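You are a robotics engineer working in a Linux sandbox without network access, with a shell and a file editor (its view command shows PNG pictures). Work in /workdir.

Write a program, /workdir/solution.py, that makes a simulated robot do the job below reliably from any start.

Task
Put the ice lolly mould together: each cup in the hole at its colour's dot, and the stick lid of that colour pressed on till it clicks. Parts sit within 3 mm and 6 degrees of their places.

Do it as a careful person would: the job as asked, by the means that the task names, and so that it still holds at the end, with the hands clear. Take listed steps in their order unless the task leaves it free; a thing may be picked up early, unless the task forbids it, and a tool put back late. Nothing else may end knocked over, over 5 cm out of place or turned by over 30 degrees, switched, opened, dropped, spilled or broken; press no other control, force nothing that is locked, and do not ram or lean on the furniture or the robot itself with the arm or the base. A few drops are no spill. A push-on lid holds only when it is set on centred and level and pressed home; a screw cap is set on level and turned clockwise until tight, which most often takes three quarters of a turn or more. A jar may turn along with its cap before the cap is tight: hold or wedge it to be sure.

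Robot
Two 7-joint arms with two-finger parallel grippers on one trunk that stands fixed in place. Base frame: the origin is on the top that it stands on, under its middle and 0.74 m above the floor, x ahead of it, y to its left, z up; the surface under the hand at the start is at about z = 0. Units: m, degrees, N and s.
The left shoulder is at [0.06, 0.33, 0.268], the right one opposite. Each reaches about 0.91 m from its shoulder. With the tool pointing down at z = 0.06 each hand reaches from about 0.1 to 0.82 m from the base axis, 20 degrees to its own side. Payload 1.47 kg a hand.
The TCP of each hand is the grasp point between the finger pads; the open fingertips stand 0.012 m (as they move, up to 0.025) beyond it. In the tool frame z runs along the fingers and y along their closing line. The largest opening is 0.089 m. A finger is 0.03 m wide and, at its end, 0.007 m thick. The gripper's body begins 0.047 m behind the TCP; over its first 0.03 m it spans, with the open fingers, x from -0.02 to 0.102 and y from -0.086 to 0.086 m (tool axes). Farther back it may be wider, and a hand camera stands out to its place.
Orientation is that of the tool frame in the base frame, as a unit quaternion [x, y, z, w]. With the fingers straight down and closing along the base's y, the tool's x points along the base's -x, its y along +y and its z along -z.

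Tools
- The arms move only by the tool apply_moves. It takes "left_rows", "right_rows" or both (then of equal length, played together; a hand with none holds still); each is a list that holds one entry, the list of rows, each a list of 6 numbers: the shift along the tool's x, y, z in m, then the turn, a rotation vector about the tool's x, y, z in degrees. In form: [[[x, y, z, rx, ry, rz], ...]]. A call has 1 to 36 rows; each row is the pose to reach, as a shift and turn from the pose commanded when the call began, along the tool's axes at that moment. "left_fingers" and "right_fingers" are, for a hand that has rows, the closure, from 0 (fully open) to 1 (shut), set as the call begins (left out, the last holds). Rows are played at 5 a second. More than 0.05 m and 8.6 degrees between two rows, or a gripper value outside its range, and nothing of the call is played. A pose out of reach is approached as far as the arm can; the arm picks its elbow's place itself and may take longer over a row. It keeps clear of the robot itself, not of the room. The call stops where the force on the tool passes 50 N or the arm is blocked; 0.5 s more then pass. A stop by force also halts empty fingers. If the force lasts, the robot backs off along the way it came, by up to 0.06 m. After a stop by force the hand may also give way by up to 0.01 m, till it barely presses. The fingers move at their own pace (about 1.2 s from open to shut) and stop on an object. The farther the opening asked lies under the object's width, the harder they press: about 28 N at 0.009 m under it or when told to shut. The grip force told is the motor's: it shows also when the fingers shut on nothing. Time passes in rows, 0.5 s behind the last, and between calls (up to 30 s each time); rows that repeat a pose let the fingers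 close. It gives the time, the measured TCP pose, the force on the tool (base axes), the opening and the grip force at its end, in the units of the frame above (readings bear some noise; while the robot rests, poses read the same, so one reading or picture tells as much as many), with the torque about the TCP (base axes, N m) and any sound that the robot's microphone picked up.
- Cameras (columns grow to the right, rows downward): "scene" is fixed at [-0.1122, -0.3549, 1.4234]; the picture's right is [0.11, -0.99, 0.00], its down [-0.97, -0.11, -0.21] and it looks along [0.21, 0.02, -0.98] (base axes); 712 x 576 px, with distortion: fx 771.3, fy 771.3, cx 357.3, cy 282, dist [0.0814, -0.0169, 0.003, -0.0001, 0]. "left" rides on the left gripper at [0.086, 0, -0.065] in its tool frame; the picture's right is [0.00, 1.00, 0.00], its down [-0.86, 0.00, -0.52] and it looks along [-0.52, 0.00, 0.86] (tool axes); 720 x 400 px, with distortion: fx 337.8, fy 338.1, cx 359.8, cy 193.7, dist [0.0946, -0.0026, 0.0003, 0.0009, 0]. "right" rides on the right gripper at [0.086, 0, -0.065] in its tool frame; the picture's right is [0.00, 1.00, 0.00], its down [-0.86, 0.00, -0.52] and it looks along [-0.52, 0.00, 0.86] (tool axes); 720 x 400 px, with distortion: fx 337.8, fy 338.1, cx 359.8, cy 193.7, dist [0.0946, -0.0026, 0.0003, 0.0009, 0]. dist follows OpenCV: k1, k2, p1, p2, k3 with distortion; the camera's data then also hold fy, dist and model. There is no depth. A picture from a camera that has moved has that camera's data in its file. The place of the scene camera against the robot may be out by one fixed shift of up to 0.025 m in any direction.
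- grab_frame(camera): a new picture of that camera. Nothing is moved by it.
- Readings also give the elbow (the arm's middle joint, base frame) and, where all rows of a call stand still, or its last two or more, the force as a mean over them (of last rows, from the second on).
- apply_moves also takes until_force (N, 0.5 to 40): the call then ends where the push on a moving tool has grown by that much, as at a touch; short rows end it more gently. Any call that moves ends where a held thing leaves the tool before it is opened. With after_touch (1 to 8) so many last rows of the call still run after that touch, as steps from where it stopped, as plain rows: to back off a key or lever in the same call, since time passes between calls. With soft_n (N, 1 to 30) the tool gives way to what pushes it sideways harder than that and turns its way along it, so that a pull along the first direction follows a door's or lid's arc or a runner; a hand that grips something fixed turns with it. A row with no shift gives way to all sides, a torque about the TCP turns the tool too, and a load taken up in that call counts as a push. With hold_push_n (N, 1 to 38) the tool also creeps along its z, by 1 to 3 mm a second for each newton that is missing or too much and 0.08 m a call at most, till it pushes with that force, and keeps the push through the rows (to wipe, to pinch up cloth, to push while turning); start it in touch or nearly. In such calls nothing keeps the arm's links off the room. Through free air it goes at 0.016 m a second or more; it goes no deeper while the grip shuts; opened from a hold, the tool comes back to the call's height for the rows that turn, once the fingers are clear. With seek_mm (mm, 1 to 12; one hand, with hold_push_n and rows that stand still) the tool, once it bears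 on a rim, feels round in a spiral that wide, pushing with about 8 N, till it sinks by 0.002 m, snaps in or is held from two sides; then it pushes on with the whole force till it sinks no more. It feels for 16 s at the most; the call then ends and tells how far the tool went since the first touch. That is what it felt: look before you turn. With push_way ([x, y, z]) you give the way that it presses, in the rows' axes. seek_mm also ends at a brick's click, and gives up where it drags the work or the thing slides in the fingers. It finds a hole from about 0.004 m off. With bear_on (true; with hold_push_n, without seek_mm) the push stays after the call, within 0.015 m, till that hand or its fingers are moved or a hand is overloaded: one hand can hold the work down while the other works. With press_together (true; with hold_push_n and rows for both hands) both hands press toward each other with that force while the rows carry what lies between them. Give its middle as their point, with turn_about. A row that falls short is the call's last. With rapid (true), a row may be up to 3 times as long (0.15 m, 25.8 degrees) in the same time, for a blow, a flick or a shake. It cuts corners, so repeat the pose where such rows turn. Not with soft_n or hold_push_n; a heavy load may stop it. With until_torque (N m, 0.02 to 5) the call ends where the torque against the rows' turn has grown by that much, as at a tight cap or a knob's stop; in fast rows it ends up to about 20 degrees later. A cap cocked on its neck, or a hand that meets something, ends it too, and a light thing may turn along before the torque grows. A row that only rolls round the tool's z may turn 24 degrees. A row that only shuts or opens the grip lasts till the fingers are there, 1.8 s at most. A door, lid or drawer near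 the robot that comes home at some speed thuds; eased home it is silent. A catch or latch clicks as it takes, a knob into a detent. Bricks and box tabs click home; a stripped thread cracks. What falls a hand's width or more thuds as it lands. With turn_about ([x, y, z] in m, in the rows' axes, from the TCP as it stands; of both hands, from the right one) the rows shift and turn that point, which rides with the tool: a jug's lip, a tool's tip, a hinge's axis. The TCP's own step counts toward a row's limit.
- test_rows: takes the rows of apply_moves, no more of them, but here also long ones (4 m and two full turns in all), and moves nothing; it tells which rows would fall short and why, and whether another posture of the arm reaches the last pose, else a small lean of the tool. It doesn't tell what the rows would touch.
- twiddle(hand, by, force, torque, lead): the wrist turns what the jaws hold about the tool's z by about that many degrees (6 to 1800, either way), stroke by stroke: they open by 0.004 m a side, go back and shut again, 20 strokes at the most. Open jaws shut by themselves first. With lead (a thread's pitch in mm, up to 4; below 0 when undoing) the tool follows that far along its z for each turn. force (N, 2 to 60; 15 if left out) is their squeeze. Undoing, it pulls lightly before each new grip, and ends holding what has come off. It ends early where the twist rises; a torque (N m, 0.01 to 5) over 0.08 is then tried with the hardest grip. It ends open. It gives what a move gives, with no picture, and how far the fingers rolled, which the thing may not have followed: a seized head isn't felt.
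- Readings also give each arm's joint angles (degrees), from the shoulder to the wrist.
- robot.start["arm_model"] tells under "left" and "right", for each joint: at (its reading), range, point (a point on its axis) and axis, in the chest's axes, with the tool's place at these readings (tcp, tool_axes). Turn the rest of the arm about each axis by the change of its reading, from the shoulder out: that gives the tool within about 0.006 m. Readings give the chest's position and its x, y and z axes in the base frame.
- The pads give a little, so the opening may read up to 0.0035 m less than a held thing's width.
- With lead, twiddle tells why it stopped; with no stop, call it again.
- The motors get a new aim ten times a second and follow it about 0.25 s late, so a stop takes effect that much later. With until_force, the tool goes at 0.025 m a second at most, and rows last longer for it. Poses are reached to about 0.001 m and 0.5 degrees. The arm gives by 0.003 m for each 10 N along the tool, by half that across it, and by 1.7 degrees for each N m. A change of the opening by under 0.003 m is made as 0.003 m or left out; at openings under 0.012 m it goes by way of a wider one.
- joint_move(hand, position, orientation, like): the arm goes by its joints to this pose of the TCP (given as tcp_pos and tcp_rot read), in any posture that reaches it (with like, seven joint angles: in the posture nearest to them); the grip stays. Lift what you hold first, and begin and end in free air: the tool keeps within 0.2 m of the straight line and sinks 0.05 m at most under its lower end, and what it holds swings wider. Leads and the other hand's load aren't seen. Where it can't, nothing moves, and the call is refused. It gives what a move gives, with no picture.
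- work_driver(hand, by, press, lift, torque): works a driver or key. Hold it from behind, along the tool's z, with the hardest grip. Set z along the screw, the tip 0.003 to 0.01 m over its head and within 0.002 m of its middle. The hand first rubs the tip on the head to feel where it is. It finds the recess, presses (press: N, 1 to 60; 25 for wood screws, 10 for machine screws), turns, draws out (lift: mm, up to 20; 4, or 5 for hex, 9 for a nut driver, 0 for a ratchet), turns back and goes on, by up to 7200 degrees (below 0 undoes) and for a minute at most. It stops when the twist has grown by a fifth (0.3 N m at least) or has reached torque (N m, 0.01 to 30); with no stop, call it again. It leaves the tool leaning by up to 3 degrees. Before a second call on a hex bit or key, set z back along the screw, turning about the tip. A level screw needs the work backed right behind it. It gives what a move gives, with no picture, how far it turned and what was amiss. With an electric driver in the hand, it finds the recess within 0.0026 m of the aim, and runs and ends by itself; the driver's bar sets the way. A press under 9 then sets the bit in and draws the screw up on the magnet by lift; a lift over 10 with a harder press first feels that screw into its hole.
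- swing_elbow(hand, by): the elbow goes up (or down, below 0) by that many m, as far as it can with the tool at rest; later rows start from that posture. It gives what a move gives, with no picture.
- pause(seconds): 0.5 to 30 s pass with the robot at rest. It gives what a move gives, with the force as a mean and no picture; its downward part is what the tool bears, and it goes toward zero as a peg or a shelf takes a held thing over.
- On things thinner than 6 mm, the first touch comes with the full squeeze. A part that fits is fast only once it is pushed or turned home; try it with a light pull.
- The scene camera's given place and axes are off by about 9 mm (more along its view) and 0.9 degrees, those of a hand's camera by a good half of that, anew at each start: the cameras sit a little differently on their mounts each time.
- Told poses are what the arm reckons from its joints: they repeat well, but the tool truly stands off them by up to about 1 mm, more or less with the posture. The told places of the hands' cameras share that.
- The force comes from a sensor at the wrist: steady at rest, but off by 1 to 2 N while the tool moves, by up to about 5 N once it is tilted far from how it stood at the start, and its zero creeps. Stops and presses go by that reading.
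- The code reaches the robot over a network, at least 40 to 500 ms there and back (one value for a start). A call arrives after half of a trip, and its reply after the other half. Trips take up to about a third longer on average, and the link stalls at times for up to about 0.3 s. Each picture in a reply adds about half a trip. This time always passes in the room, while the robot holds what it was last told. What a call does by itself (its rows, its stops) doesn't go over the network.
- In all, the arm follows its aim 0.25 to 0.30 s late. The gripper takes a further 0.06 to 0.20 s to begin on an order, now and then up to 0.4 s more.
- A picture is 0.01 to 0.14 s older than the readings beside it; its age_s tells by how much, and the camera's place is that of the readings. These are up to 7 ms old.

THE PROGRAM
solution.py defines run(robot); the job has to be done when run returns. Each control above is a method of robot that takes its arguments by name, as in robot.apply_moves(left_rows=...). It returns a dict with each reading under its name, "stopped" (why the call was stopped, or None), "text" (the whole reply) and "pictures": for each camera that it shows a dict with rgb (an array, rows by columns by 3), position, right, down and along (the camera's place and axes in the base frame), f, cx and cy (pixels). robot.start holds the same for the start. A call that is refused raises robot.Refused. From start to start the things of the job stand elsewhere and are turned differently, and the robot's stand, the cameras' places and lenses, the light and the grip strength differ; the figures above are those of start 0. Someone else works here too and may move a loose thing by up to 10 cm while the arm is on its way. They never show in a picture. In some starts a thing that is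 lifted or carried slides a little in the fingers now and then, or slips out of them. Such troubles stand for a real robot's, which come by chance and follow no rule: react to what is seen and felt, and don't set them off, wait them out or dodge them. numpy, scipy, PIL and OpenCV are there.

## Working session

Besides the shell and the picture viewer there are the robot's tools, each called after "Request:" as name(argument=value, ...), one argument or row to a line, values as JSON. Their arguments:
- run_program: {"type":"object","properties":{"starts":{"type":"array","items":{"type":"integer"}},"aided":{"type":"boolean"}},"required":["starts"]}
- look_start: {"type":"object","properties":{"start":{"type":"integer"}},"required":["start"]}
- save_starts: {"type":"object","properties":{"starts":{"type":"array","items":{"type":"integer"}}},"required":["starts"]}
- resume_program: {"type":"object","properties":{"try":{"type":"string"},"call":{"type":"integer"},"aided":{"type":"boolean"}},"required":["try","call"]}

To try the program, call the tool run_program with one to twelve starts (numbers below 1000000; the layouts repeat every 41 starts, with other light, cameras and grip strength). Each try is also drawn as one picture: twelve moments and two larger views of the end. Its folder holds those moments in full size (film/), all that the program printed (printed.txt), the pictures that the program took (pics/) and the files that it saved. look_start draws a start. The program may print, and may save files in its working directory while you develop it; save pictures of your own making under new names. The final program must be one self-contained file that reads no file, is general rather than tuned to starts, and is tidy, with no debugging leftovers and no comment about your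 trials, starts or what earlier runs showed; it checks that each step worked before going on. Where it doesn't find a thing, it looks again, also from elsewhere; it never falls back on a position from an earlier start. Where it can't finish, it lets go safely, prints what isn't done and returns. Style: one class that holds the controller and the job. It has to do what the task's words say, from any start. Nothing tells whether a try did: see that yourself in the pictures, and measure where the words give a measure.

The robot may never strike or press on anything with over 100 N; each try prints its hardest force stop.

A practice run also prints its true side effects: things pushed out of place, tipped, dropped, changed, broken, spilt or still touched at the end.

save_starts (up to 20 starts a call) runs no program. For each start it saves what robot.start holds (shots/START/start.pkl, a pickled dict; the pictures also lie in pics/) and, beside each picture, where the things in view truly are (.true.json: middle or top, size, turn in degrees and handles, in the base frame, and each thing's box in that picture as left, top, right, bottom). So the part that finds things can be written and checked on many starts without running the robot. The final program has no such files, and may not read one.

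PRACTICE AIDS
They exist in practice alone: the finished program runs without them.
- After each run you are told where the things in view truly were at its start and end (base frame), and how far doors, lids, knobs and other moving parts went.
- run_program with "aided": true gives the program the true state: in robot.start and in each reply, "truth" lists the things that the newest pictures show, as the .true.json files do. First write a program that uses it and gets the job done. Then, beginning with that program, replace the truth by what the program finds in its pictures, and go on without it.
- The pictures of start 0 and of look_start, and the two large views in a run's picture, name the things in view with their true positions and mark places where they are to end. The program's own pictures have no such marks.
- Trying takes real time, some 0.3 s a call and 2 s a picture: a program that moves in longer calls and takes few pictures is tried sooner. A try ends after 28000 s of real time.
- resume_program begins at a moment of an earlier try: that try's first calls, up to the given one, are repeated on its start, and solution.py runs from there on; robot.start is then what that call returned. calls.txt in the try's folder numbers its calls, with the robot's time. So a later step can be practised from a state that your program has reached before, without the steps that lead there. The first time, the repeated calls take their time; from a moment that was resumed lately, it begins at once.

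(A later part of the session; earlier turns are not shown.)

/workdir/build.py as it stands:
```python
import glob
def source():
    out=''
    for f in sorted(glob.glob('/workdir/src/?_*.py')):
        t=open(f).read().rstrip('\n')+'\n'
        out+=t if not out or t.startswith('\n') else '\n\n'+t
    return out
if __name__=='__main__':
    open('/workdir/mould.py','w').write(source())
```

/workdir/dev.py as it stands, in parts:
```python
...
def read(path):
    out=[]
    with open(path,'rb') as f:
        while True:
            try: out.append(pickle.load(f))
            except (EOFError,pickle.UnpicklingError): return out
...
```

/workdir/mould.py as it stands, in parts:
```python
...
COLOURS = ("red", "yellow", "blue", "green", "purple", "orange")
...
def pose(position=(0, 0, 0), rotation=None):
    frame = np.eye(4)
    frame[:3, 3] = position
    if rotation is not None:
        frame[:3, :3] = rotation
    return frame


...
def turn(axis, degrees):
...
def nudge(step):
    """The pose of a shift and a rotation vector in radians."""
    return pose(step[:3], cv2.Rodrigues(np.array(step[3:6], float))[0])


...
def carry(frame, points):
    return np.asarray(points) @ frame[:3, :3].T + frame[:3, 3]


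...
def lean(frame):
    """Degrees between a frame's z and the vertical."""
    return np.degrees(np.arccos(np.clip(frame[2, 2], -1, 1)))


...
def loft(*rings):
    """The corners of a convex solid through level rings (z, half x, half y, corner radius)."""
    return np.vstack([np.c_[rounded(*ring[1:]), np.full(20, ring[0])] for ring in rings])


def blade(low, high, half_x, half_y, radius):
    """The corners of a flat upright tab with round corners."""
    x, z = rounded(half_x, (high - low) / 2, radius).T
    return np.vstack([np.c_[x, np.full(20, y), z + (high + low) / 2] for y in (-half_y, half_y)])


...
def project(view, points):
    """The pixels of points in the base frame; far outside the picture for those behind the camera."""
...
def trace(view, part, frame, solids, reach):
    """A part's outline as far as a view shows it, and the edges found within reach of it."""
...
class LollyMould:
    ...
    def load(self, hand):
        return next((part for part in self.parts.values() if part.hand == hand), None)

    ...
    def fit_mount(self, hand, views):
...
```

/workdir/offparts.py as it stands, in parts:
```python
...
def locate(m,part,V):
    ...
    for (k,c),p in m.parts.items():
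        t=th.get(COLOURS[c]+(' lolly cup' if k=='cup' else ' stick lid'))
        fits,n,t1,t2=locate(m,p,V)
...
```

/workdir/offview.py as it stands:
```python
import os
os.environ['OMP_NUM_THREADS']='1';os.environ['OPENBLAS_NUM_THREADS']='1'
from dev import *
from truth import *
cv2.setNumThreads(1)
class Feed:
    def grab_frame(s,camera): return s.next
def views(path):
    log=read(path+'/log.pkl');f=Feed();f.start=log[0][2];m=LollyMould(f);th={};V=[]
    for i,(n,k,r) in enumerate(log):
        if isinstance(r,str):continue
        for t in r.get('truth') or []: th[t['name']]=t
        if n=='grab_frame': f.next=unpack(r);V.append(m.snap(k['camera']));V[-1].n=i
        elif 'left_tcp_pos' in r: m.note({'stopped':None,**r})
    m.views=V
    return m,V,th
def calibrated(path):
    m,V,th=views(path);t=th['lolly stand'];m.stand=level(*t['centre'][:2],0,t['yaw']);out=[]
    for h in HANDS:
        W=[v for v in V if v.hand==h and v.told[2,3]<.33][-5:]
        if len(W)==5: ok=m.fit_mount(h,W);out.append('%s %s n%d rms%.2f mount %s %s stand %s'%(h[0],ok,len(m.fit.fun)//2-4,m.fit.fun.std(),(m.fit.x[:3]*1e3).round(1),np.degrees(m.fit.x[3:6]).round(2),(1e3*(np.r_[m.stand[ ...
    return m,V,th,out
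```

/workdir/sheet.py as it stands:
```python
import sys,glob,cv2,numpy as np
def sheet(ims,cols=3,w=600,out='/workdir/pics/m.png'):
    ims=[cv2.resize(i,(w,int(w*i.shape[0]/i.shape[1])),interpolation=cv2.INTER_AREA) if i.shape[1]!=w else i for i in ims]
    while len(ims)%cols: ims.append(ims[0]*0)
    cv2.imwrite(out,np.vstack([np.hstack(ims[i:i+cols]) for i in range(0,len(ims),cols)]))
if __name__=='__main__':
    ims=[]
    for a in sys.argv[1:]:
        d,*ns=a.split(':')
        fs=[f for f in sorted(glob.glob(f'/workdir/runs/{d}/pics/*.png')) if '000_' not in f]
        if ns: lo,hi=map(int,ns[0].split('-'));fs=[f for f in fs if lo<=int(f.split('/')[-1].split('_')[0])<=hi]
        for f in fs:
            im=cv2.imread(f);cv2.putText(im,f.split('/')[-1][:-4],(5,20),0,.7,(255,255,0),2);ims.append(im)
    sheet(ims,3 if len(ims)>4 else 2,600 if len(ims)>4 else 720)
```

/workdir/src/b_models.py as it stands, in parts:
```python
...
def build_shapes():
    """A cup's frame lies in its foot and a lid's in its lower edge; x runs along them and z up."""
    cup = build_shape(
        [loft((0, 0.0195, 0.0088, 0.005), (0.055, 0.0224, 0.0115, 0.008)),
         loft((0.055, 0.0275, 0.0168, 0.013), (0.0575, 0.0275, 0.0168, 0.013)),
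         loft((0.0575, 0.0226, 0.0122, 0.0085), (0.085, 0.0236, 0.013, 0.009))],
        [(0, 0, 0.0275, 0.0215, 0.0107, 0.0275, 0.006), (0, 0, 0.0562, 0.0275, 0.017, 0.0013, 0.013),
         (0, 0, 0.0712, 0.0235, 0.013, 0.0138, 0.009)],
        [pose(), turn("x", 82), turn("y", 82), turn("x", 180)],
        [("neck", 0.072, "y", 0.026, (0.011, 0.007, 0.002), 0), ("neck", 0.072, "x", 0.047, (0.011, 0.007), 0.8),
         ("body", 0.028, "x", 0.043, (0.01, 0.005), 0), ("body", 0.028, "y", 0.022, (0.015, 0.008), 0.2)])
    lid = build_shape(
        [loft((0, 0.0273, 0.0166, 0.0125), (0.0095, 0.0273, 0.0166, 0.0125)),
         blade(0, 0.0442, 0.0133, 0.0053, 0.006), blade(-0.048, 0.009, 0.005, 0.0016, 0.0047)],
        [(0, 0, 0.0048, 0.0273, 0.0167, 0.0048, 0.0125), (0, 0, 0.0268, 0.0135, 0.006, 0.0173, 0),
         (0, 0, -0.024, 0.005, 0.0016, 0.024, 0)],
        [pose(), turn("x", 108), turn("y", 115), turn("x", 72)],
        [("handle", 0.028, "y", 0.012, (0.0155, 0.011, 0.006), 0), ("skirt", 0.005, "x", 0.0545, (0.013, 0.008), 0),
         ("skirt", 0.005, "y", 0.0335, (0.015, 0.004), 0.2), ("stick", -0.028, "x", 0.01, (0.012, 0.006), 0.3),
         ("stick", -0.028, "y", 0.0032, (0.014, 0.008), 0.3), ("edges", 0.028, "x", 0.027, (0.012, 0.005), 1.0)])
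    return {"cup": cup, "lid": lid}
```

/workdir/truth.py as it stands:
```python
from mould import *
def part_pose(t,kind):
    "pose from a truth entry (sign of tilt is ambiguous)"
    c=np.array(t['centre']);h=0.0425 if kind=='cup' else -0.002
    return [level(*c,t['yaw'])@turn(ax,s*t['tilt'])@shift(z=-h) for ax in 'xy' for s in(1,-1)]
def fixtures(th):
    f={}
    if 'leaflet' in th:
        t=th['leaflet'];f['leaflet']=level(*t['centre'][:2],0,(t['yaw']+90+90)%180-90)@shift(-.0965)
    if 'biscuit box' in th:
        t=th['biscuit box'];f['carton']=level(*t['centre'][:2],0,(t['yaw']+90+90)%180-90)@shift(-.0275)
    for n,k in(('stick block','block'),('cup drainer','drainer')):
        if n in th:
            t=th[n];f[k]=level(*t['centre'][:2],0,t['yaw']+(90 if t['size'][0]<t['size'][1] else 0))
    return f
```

```bash
cd /workdir; cat > /tmp/shape.py <<'E'
import sys;sys.path.insert(0,'/workdir')
from offview import *
data=pickle.load(open('/tmp/d1.pkl','rb'))+pickle.load(open('/tmp/d2.pkl','rb'))
P={'cup':dict(fx=.0195,fy=.0088,fr=.005,bx=.0224,by=.0115,br=.008,z1=.055,z2=.0575,gx=.0275,gy=.0168,gr=.013,nx=.0226,ny=.0122,nr=.0085,H=.085,rx=.0236,ry=.013,rr=.009),
   'lid':dict(sx=.0273,sy=.0166,sr=.0125,sh=.0095,H=.0442,hx=.0133,hy=.0053,hr=.006,L=.048,tx=.005,ty=.0016,tr=.0047)}
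def solids(k,x):
    p=Record(**dict(zip(P[k],x)))
    if k=='cup': return [loft((0,p.fx,p.fy,p.fr),(p.z1,p.bx,p.by,p.br)),loft((p.z1,p.gx,p.gy,p.gr),(p.z2,p.gx,p.gy,p.gr)),loft((p.z2,p.nx,p.ny,p.nr),(p.H,p.rx,p.ry,p.rr))]
    return [loft((0,p.sx,p.sy,p.sr),(p.sh,p.sx,p.sy,p.sr)),blade(0,p.H,p.hx,p.hy,p.hr),blade(-p.L,.009,p.tx,p.ty,p.tr)]
def sd(v,S,T,E):
    out=[]
    for c in S:
        px=project(v,carry(T,c));h=px[cv2.convexHull(px.astype(np.float32),returnPoints=False).ravel()]
        s=np.roll(h,-1,0)-h;l=np.linalg.norm(s,axis=1);g=l>1e-3;n=s[g,::-1]*(1,-1)/l[g,None]
        out.append((E@n.T-(h[g]*n).sum(1)).max(1))
    return np.min(out,0)
for kind in P:
    x0=np.array(list(P[kind].values()));x=x0.copy();n=len(x);D=[list(d) for d in data if d[1]==kind and d[5]]
    for it in range(4):
        A=np.eye(n)/.0015**2;b=-A@(x-x0);back=[];S=solids(kind,x);Ss=[solids(kind,x+2e-4*e) for e in np.eye(n)];R=[];B=[]
        for d in D:
            T,obs=d[3],d[5];nv=len(obs);N=n+6+3*nv;H=np.zeros((N,N));g=np.zeros(N)
            for j,(v,E,nr,sc) in enumerate(obs):
                r=sd(v,S,T,E);J=np.zeros((len(r),N))
                for i in range(n): J[:,i]=(sd(v,Ss[i],T,E)-r)/2e-4
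                for i in range(6): J[:,n+i]=(sd(v,S,T@nudge(np.eye(6)[i]*1e-4),E)-r)/1e-4
                J[:,n+6+3*j:n+9+3*j]=np.c_[nr,np.ones(len(r))]
                w=.3/.4**2/(1+((r-np.median(r))/.8)**2);H+=J.T*w@J;g-=J.T*w@r;R.append(r);B.append(np.median(r))
                H[n+6+3*j:n+9+3*j,n+6+3*j:n+9+3*j]+=np.diag(np.array([.0007*sc,.0007*sc,.3])**-2.)
            H[n:n+6,n:n+6]+=np.eye(6)*1
            K=np.linalg.solve(H[n:,n:],np.c_[H[n:,:n],g[n:]]);A+=H[:n,:n]-H[:n,n:]@K[:,:n];b+=g[:n]-H[:n,n:]@K[:,n];back.append(K)
        dx=np.linalg.solve(A,b);x+=dx
        for d,K in zip(D,back): d[3]=d[3]@nudge((K[:,n]-K[:,:n]@dx)[:6])
        print(kind,len(D),'rms %.2f bias %.2f'%(np.concatenate(R).std(),np.mean(B)))
    print(' '.join('%s %.1f>%.1f'%(k,a*1e3,b*1e3) for k,a,b in zip(P[kind],x0,x)))
    S=np.vstack(solids(kind,x));low=np.array([carry(d[3],S)[:,2].min() for d in D if len(d[5])>2]);print('low',np.sort(low*1e3).round(1))
    print('tilts',sorted(round(lean(d[3]),1) for d in D if lean(d[3])>20))
E
python /tmp/shape.py
```

```text
cup 52 rms 0.97 bias -0.23
cup 52 rms 0.76 bias -0.06
cup 52 rms 0.75 bias -0.05
cup 52 rms 0.75 bias -0.04
fx 19.5>19.3 fy 8.8>8.9 fr 5.0>5.1 bx 22.4>21.9 by 11.5>11.5 br 8.0>7.6 z1 55.0>53.5 z2 57.5>56.6 gx 27.5>27.4 gy 16.8>16.8 gr 13.0>12.6 nx 22.6>21.7 ny 12.2>11.4 nr 8.5>7.2 H 85.0>82.9 rx 23.6>23.4 ry 13.0>12.8 rr 9.0>8.8
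low [-4.3 -0.5 -0.  -0.   0.2  0.5  0.6  0.7  0.9  1.   1.   1.   1.2  1.2  1.2  1.3  1.3  1.3  1.4  1.5  2.6  2.7  5.1  5.5  5.6  5.9  5.9  6.   6.1  6.1  6.2  6.3  6.4
  6.4  6.5]
tilts [np.float64(80.8)]
lid 53 rms 0.98 bias nan
lid 53 rms 0.84 bias nan
lid 53 rms 0.84 bias nan
lid 53 rms 0.84 bias nan
sx 27.3>26.8 sy 16.6>16.5 sr 12.5>12.3 sh 9.5>9.6 H 44.2>43.7 hx 13.3>13.2 hy 5.3>5.3 hr 6.0>7.2 L 48.0>47.7 tx 5.0>5.3 ty 1.6>1.6 tr 4.7>5.2
low [-2.  -1.4 -1.1 -0.4 -0.1 -0.   0.   0.   0.2  0.2  0.2  0.3  0.5  0.5  0.9  4.7  5.   5.2  5.2  6.1  6.7  6.8  7.1  7.4  7.4  7.5  7.6  7.8  7.8  7.8  7.8  8.1  8.2]
tilts [np.float64(105.4), np.float64(107.3), np.float64(107.4), np.float64(107.5), np.float64(107.6), np.float64(107.6), np.float64(107.7), np.float64(107.8), np.float64(107.8), np.float64(107.8), np.float64(107.8), np.float64(107.8), np.float64(107.9), np.float64(107.9), np.float64(107.9), np.float64(107.9), np.float64(108.0), np.float64(108.0), np.float64(108.1), np.float64(108.1), np.float64(108.1), np.float64(108.1), np.float64(108.3), np.float64(108.5), np.float64(108.6), np.float64(108.7), np.float64(109.1), np.float64(109.1), np.float64(114.9), np.float64(116.6), np.float64(117.4)]
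numpy/_core/fromnumeric.py:3860: RuntimeWarning: Mean of empty slice.
  return _methods._mean(a, axis=axis, dtype=dtype,
numpy/_core/_methods.py:144: RuntimeWarning: invalid value encountered in scalar divide
  ret = ret.dtype.type(ret / rcount)
```

```bash
cd /workdir; python - <<'E'
p='src/b_models.py';s=open(p).read()
a=s.index("        [loft((0, 0.0195");b=s.index("        [(0, 0, 0.0275, 0.0215")
s=s[:a]+"""        [loft((0.001, 0.0193, 0.0088, 0.005), (0.0841, 0.0233, 0.0128, 0.0088)),
         loft((0.0547, 0.0274, 0.0168, 0.0126), (0.0577, 0.0274, 0.0168, 0.0126))],
"""+s[b:]
a=s.index("        [loft((0, 0.0273");b=s.index("        [(0, 0, 0.0048, 0.0273")
s=s[:a]+"""        [loft((0, 0.0269, 0.0165, 0.0123), (0.0096, 0.0269, 0.0165, 0.0123)),
         blade(0, 0.0438, 0.0132, 0.0053, 0.007), blade(-0.0478, 0.009, 0.0053, 0.0016, 0.005)],
"""+s[b:]
s=s.replace('turn("y", 115)','turn("y", 116)').replace('[pose(), turn("x", 82), turn("y", 82)','[pose(), turn("x", 82), turn("y", 82)')
open(p,'w').write(s)
E
python build.py
cat >> offview.py <<'E'
def crop(v,part,T,c=None,half=.075,size=220,S=None):
    c=carry(T,part.shape.middle) if c is None else np.array(c);px=project(v,c);r=half*v.focal[0]/np.linalg.norm(c-v.camera[:3,3]);k=size/2/r
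    if (np.abs(px-v.middle)>v.middle+r/2).any(): return None
    M=np.array([[k,0,size/2-k*px[0]],[0,k,size/2-k*px[1]]]);im=cv2.warpAffine(np.clip(v.image*1.3,0,255).astype(np.uint8),M,(size,size),flags=cv2.INTER_CUBIC)
    lab=cv2.warpAffine((v.labels==part.colour).astype(np.uint8),M,(size,size),flags=cv2.INTER_NEAREST)
    im2=im.copy();im2[lab==0]//=3
    if T is not None:
        e=trace(v,part,T,S if S is not None else np.zeros((0,16)),.003)
        if e:
            for p,g in zip(e.pixels,e.close): cv2.circle(im,tuple(np.rint(M@(*p,1)).astype(int).tolist()),1,(255,255,255) if g else (0,255,255),-1)
    cv2.putText(im,'%s%d'%(v.hand[0],getattr(v,'n',0)),(3,14),0,.5,(255,255,0),1)
    return np.vstack([im,im2])[...,::-1]
E
cat > /tmp/show.py <<'E'
import sys;sys.path.insert(0,'/workdir')
from offparts import *
from sheet import sheet
ims=[]
for a in sys.argv[1:]:
    d,col,k=a.split(':');m,V,th,out=calibrated('runs/'+d);m.fixtures=fixtures(th);p=m.parts[k,COLOURS.index(col)]
    t=th[col+(' lolly cup' if k=='cup' else ' stick lid')];fits,*_=locate(m,p,V);S=m.solids(p);S=S[(S[:,2]>0)&(S[:,12]<.3)]
    print(a,t['centre'],t['tilt'],[(f.pose[:3,3].round(3).tolist(),round(lean(f.pose)),int(f.on),int(f.off),[v.n for v in f.views]) for f in fits[:4]])
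    cs=[crop(v,p,fits[0].pose,t['centre'],size=160,S=S) for v in sorted(V,key=lambda v:np.linalg.norm(v.camera[:3,3]-t['centre']))];cs=[c for c in cs if c is not None][:10]
    ims+=cs+[cs[0]*0]*(10-len(cs))
sheet(ims,10,160)
E
python /tmp/show.py 012_start8:yellow:lid 011_start0:red:cup 012_start29:yellow:cup 011_start17:blue:cup
```

```text
012_start8:yellow:lid [0.345, -0.587, 0.054] 2 [([0.344, -0.584, 0.059], 2, 362, 99, [10, 7, 39, 46, 43]), ([0.344, -0.584, 0.059], 2, 362, 99, [10, 7, 39, 46, 43]), ([0.344, -0.584, 0.059], 2, 358, 104, [10, 7, 39, 46, 43]), ([0.345, -0.584, 0.057], 2, 307, 157, [10, 7, 39, 46, 43])]
011_start0:red:cup [0.205, -0.097, 0.048] 0 [([0.204, -0.098, 0.005], 0, 390, 24, [44, 31, 46, 25, 42]), ([0.529, -0.561, 0.018], 86, 78, 288, [7, 10, 42, 46, 25]), ([0.174, -0.044, 0.04], 82, 178, 392, [44, 31, 46, 25, 42]), ([0.504, -0.511, -0.002], 70, 62, 280, [7, 10, 42, 46, 25])]
012_start29:yellow:cup [0.26, 0.411, 0.015] 82 [([0.341, -0.289, 0.002], 5, 151, 183, [34, 40, 43, 49, 45]), ([0.34, -0.293, 0.005], 2, 160, 196, [34, 40, 43, 49, 45]), ([0.343, -0.289, 0.006], 5, 105, 245, [34, 40, 43, 49, 45]), ([0.241, 0.445, 0.014], 78, 136, 290, [32, 19, 60, 27, 21])]
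011_start17:blue:cup [0.409, 0.198, 0.043] 0 [([-0.029, -0.007, 0.084], 80, 12, 11, [12, 41, 26, 43]), ([-0.027, -0.002, 0.083], 78, 13, 32, [12, 41, 26, 43]), ([-0.029, -0.002, 0.086], 82, 0, 45, [12, 41, 26, 43]), ([0.044, 0.001, 0.064], 7, 27, 114, [12, 41, 26, 43])]
```

View /workdir/pics/m.png

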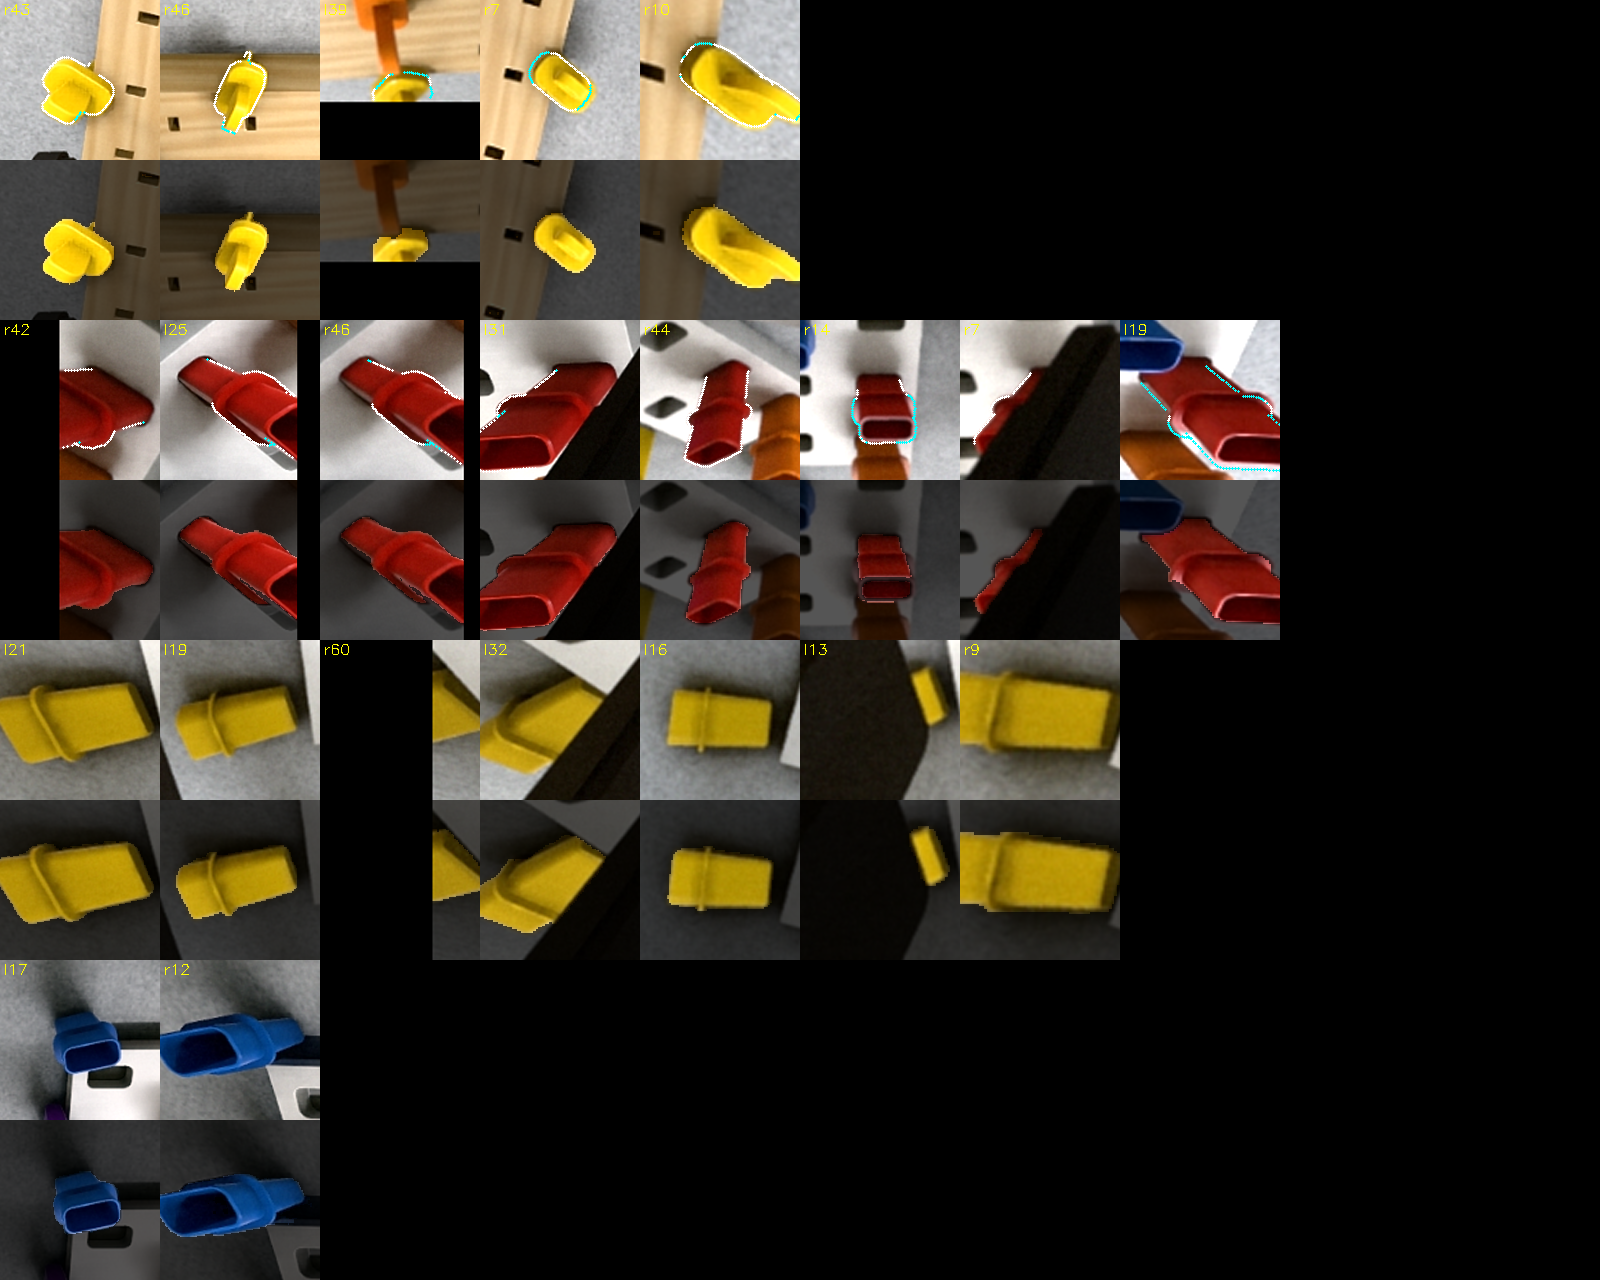

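```bash
cd /workdir; cat > /tmp/res.py <<'E'
import sys;sys.path.insert(0,'/workdir')
from offparts import *
for d in sys.argv[1:]:
    m,V,th,out=calibrated('runs/'+d);m.fixtures=fixtures(th);print(d,*out,sep='\n')
    for mode in (0,1):
        if mode:
            for h in HANDS: m.fit_mount(h,[v for v in V if v.hand==h]);print(h,len(m.fit.fun)//2-4,m.fit.fun.std().round(2),(m.fit.x[:3]*1e3).round(1),np.degrees(m.fit.x[3:6]).round(2),m.fit.x[8].round(4))
        line=[]
        for v in V:
            sh=[]
            for (k,c),p in m.parts.items():
                t=th.get(COLOURS[c]+(' lolly cup' if k=='cup' else ' stick lid'))
                if not t or t['tilt']>0: continue
                T=part_pose(t,k)[0];S=m.solids(p);S=S[(S[:,2]>0)&(S[:,12]<.3)]
                e=trace(v,p,T,S,.006)
                if e and e.trust.sum()>50:
                    J=np.c_[e.normals,np.ones(len(e.normals))];x=np.zeros(3)
                    for _ in range(6):
                        w=e.trust/(1+(e.offsets-J@x)**2);x=np.linalg.solve(J.T*w@J+np.diag([.1,.1,10]),J.T*w@e.offsets)
                    sh.append(np.linalg.norm(x[:2])/e.scale*1e3)
            if sh: line.append('%s%d z%.2f:%s'%(v.hand[0],v.n,v.camera[2,3],'/'.join('%.1f'%s for s in sh)))
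        print('  '.join(line))
E
python /tmp/res.py 011_start0 012_start1 012_start20
```

```text
011_start0
l True n30 rms0.18 mount [ 0.5 -0.9  2.4] [ 0.37  0.01 -0.05] stand [0.6 0.3 0.6]
r True n29 rms0.15 mount [ 0.   2.1 -3.8] [ 0.22 -0.35 -0.1 ] stand [0.1 0.1 1.2]
r7 z0.42:6.9/3.7/3.9/2.1  r10 z0.42:0.5  r14 z0.42:1.9/2.4/1.1/0.4/1.6/1.9  l19 z0.41:4.9/3.7/3.5/3.6/2.4/5.2  l22 z0.26:2.8  l25 z0.30:2.3/2.2  l31 z0.30:1.3/2.3  l33 z0.26:1.9  r38 z0.32:1.9/1.1  r44 z0.26:2.2/2.4/2.0/2.0  r46 z0.30:2.9/3.0
left 30 0.18 [ 0.5 -0.9  2.4] [ 0.37  0.01 -0.05] 0.0006
right 40 0.15 [ 0.6  1.7 -3.8] [ 0.11 -0.47  0.15] 0.0012
r7 z0.42:3.3/1.2/2.3/1.0  r10 z0.42:0.5  r14 z0.42:1.3/1.4/0.8/0.6/1.2/0.7  l19 z0.41:4.9/3.7/3.5/3.6/2.4/5.2  l22 z0.26:2.8  l25 z0.30:2.3/2.2  l31 z0.30:1.3/2.3  l33 z0.26:1.9  r38 z0.32:2.2/0.6  r40 z0.26:0.9  r44 z0.26:1.1/1.2/2.7/0.5/0.8  r46 z0.30:2.3/1.8
012_start1
l True n16 rms0.18 mount [-4.  -0.2 15.7] [ 0.39 -0.13  0.52] stand [-0.3 -0.5 -0.3]
r True n30 rms0.15 mount [ 1.7 -0.7 12. ] [-0.37  0.05 -0.93] stand [ 0.9 -0.1  0.6]
r7 z0.64:4.7/4.7/3.8/5.5/5.6/2.8  r10 z0.64:1.6/2.5/1.7/1.8/1.9/2.7  l14 z0.64:1.0/0.7/0.7/1.6/0.9/1.4/4.1  l17 z0.64:2.1/1.9/4.0/2.2  l20 z0.38:1.5/2.1/0.9/1.3  l22 z0.38:4.0/2.1/2.7  l24 z0.42:0.6/2.8/1.8  l27 z0.42:1.6/1.0/1.1  l31 z0.30:1.6/2.0/0.8  l34 z0.30:1.4  l37 z0.28:0.2/0.4  l39 z0.25:0.2/0.2/1.1  l41 z0.25:0.5  r45 z0.39:3.3/1.9  r47 z0.39:2.0/1.2  r50 z0.39:1.2/1.4/1.7  r53 z0.43:2.7/2.0  r55 z0.30:1.2/1.0  r57 z0.25:1.3  r59 z0.25:1.3/0.7  r62 z0.30:0.8  r64 z0.29:0.7/0.6/1.4
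left 30 0.18 [-4.2 -0.2 15.6] [ 0.37 -0.06  0.4 ] -0.0
right 58 0.2 [ 2.2 -1.4 12. ] [-0.53 -0.07 -0.86] 0.0006
r7 z0.64:2.9/4.1/3.2/2.6/3.6/2.9/1.6  r10 z0.64:0.9/1.7/0.8/0.6/1.2/1.2  l14 z0.64:0.4/0.3/1.0/1.2/0.9/0.5/2.6  l17 z0.64:1.2/1.4/2.5/1.3  l20 z0.38:0.9/2.2/0.6/1.4  l22 z0.38:3.6/1.5/2.6  l24 z0.42:0.7/1.9/1.9  l27 z0.42:1.2/0.6/0.7  l31 z0.30:1.5/2.1/0.4  l34 z0.30:1.6  l37 z0.28:0.7/0.2  l39 z0.25:0.7/0.8/0.8  l41 z0.25:1.1  r45 z0.39:1.0/1.3  r47 z0.39:1.4/0.9  r50 z0.39:0.7/1.4/0.6  r53 z0.43:1.7/1.1  r55 z0.30:1.7/1.3  r57 z0.25:0.7  r59 z0.25:2.0/1.0  r62 z0.30:1.4  r64 z0.29:1.5/1.6/1.7
012_start20
l True n28 rms0.15 mount [ 1.1 -8.9  5.8] [0.28 0.38 0.4 ] stand [0.1 0.  0. ]
r True n30 rms0.13 mount [ 2.  -0.3 -2.5] [-0.01  0.36  0.52] stand [ 0.  -0.1  1.5]
r7 z0.66:1.3/1.9/1.5/1.3/0.4  r10 z0.66:1.1/0.3/0.3/1.4/0.8  l14 z0.65:1.3/1.1/0.9/0.6/0.7/1.1/1.7  l17 z0.65:1.7/0.5/0.3/0.6  l20 z0.39:1.5/0.5/1.2/1.7  l23 z0.39:0.3/0.5/0.8/0.5/1.0/0.2  l25 z0.39:0.4/1.7/1.1/0.7/1.3/0.4  l28 z0.31:0.5/0.4  l30 z0.29:0.8/1.0/1.2  l32 z0.25:0.3/0.6  l34 z0.31:0.9  l36 z0.25:0.6  r40 z0.40:0.4  r43 z0.40:0.4  r45 z0.44:0.3  r49 z0.32:0.3/1.6  r51 z0.26:1.8/1.6  r53 z0.30:0.3/0.5/2.4  r55 z0.26:0.5/1.1/1.2/1.0/0.4  r57 z0.32:0.3
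left 43 0.14 [ 1.2 -8.8  5.8] [0.28 0.35 0.45] 0.0001
right 46 0.13 [ 1.7 -0.3 -2.6] [-0.01  0.41  0.39] 0.0015
r7 z0.66:0.7/0.8/0.8/0.9/0.2  r10 z0.66:1.3/0.9/0.2/0.4/1.0  l14 z0.65:1.2/1.0/0.6/0.5/0.8/0.8/1.2  l17 z0.65:1.5/0.5/0.6/0.7  l20 z0.39:1.6/0.5/1.2/1.8  l23 z0.39:0.6/0.2/0.9/0.7/0.9/0.7  l25 z0.39:0.6/1.6/0.9/0.7/1.4/0.5  l28 z0.31:0.3/0.6  l30 z0.29:0.6/1.2/1.1  l32 z0.25:0.2/0.5  l34 z0.31:0.6  l36 z0.25:0.6  r40 z0.40:0.5  r43 z0.40:0.4  r45 z0.44:0.3  r49 z0.32:0.4/1.1  r51 z0.26:1.4/0.9  r53 z0.30:0.3/0.6/1.7  r55 z0.26:0.8/0.6/1.0/0.4/0.7  r57 z0.32:0.6
```

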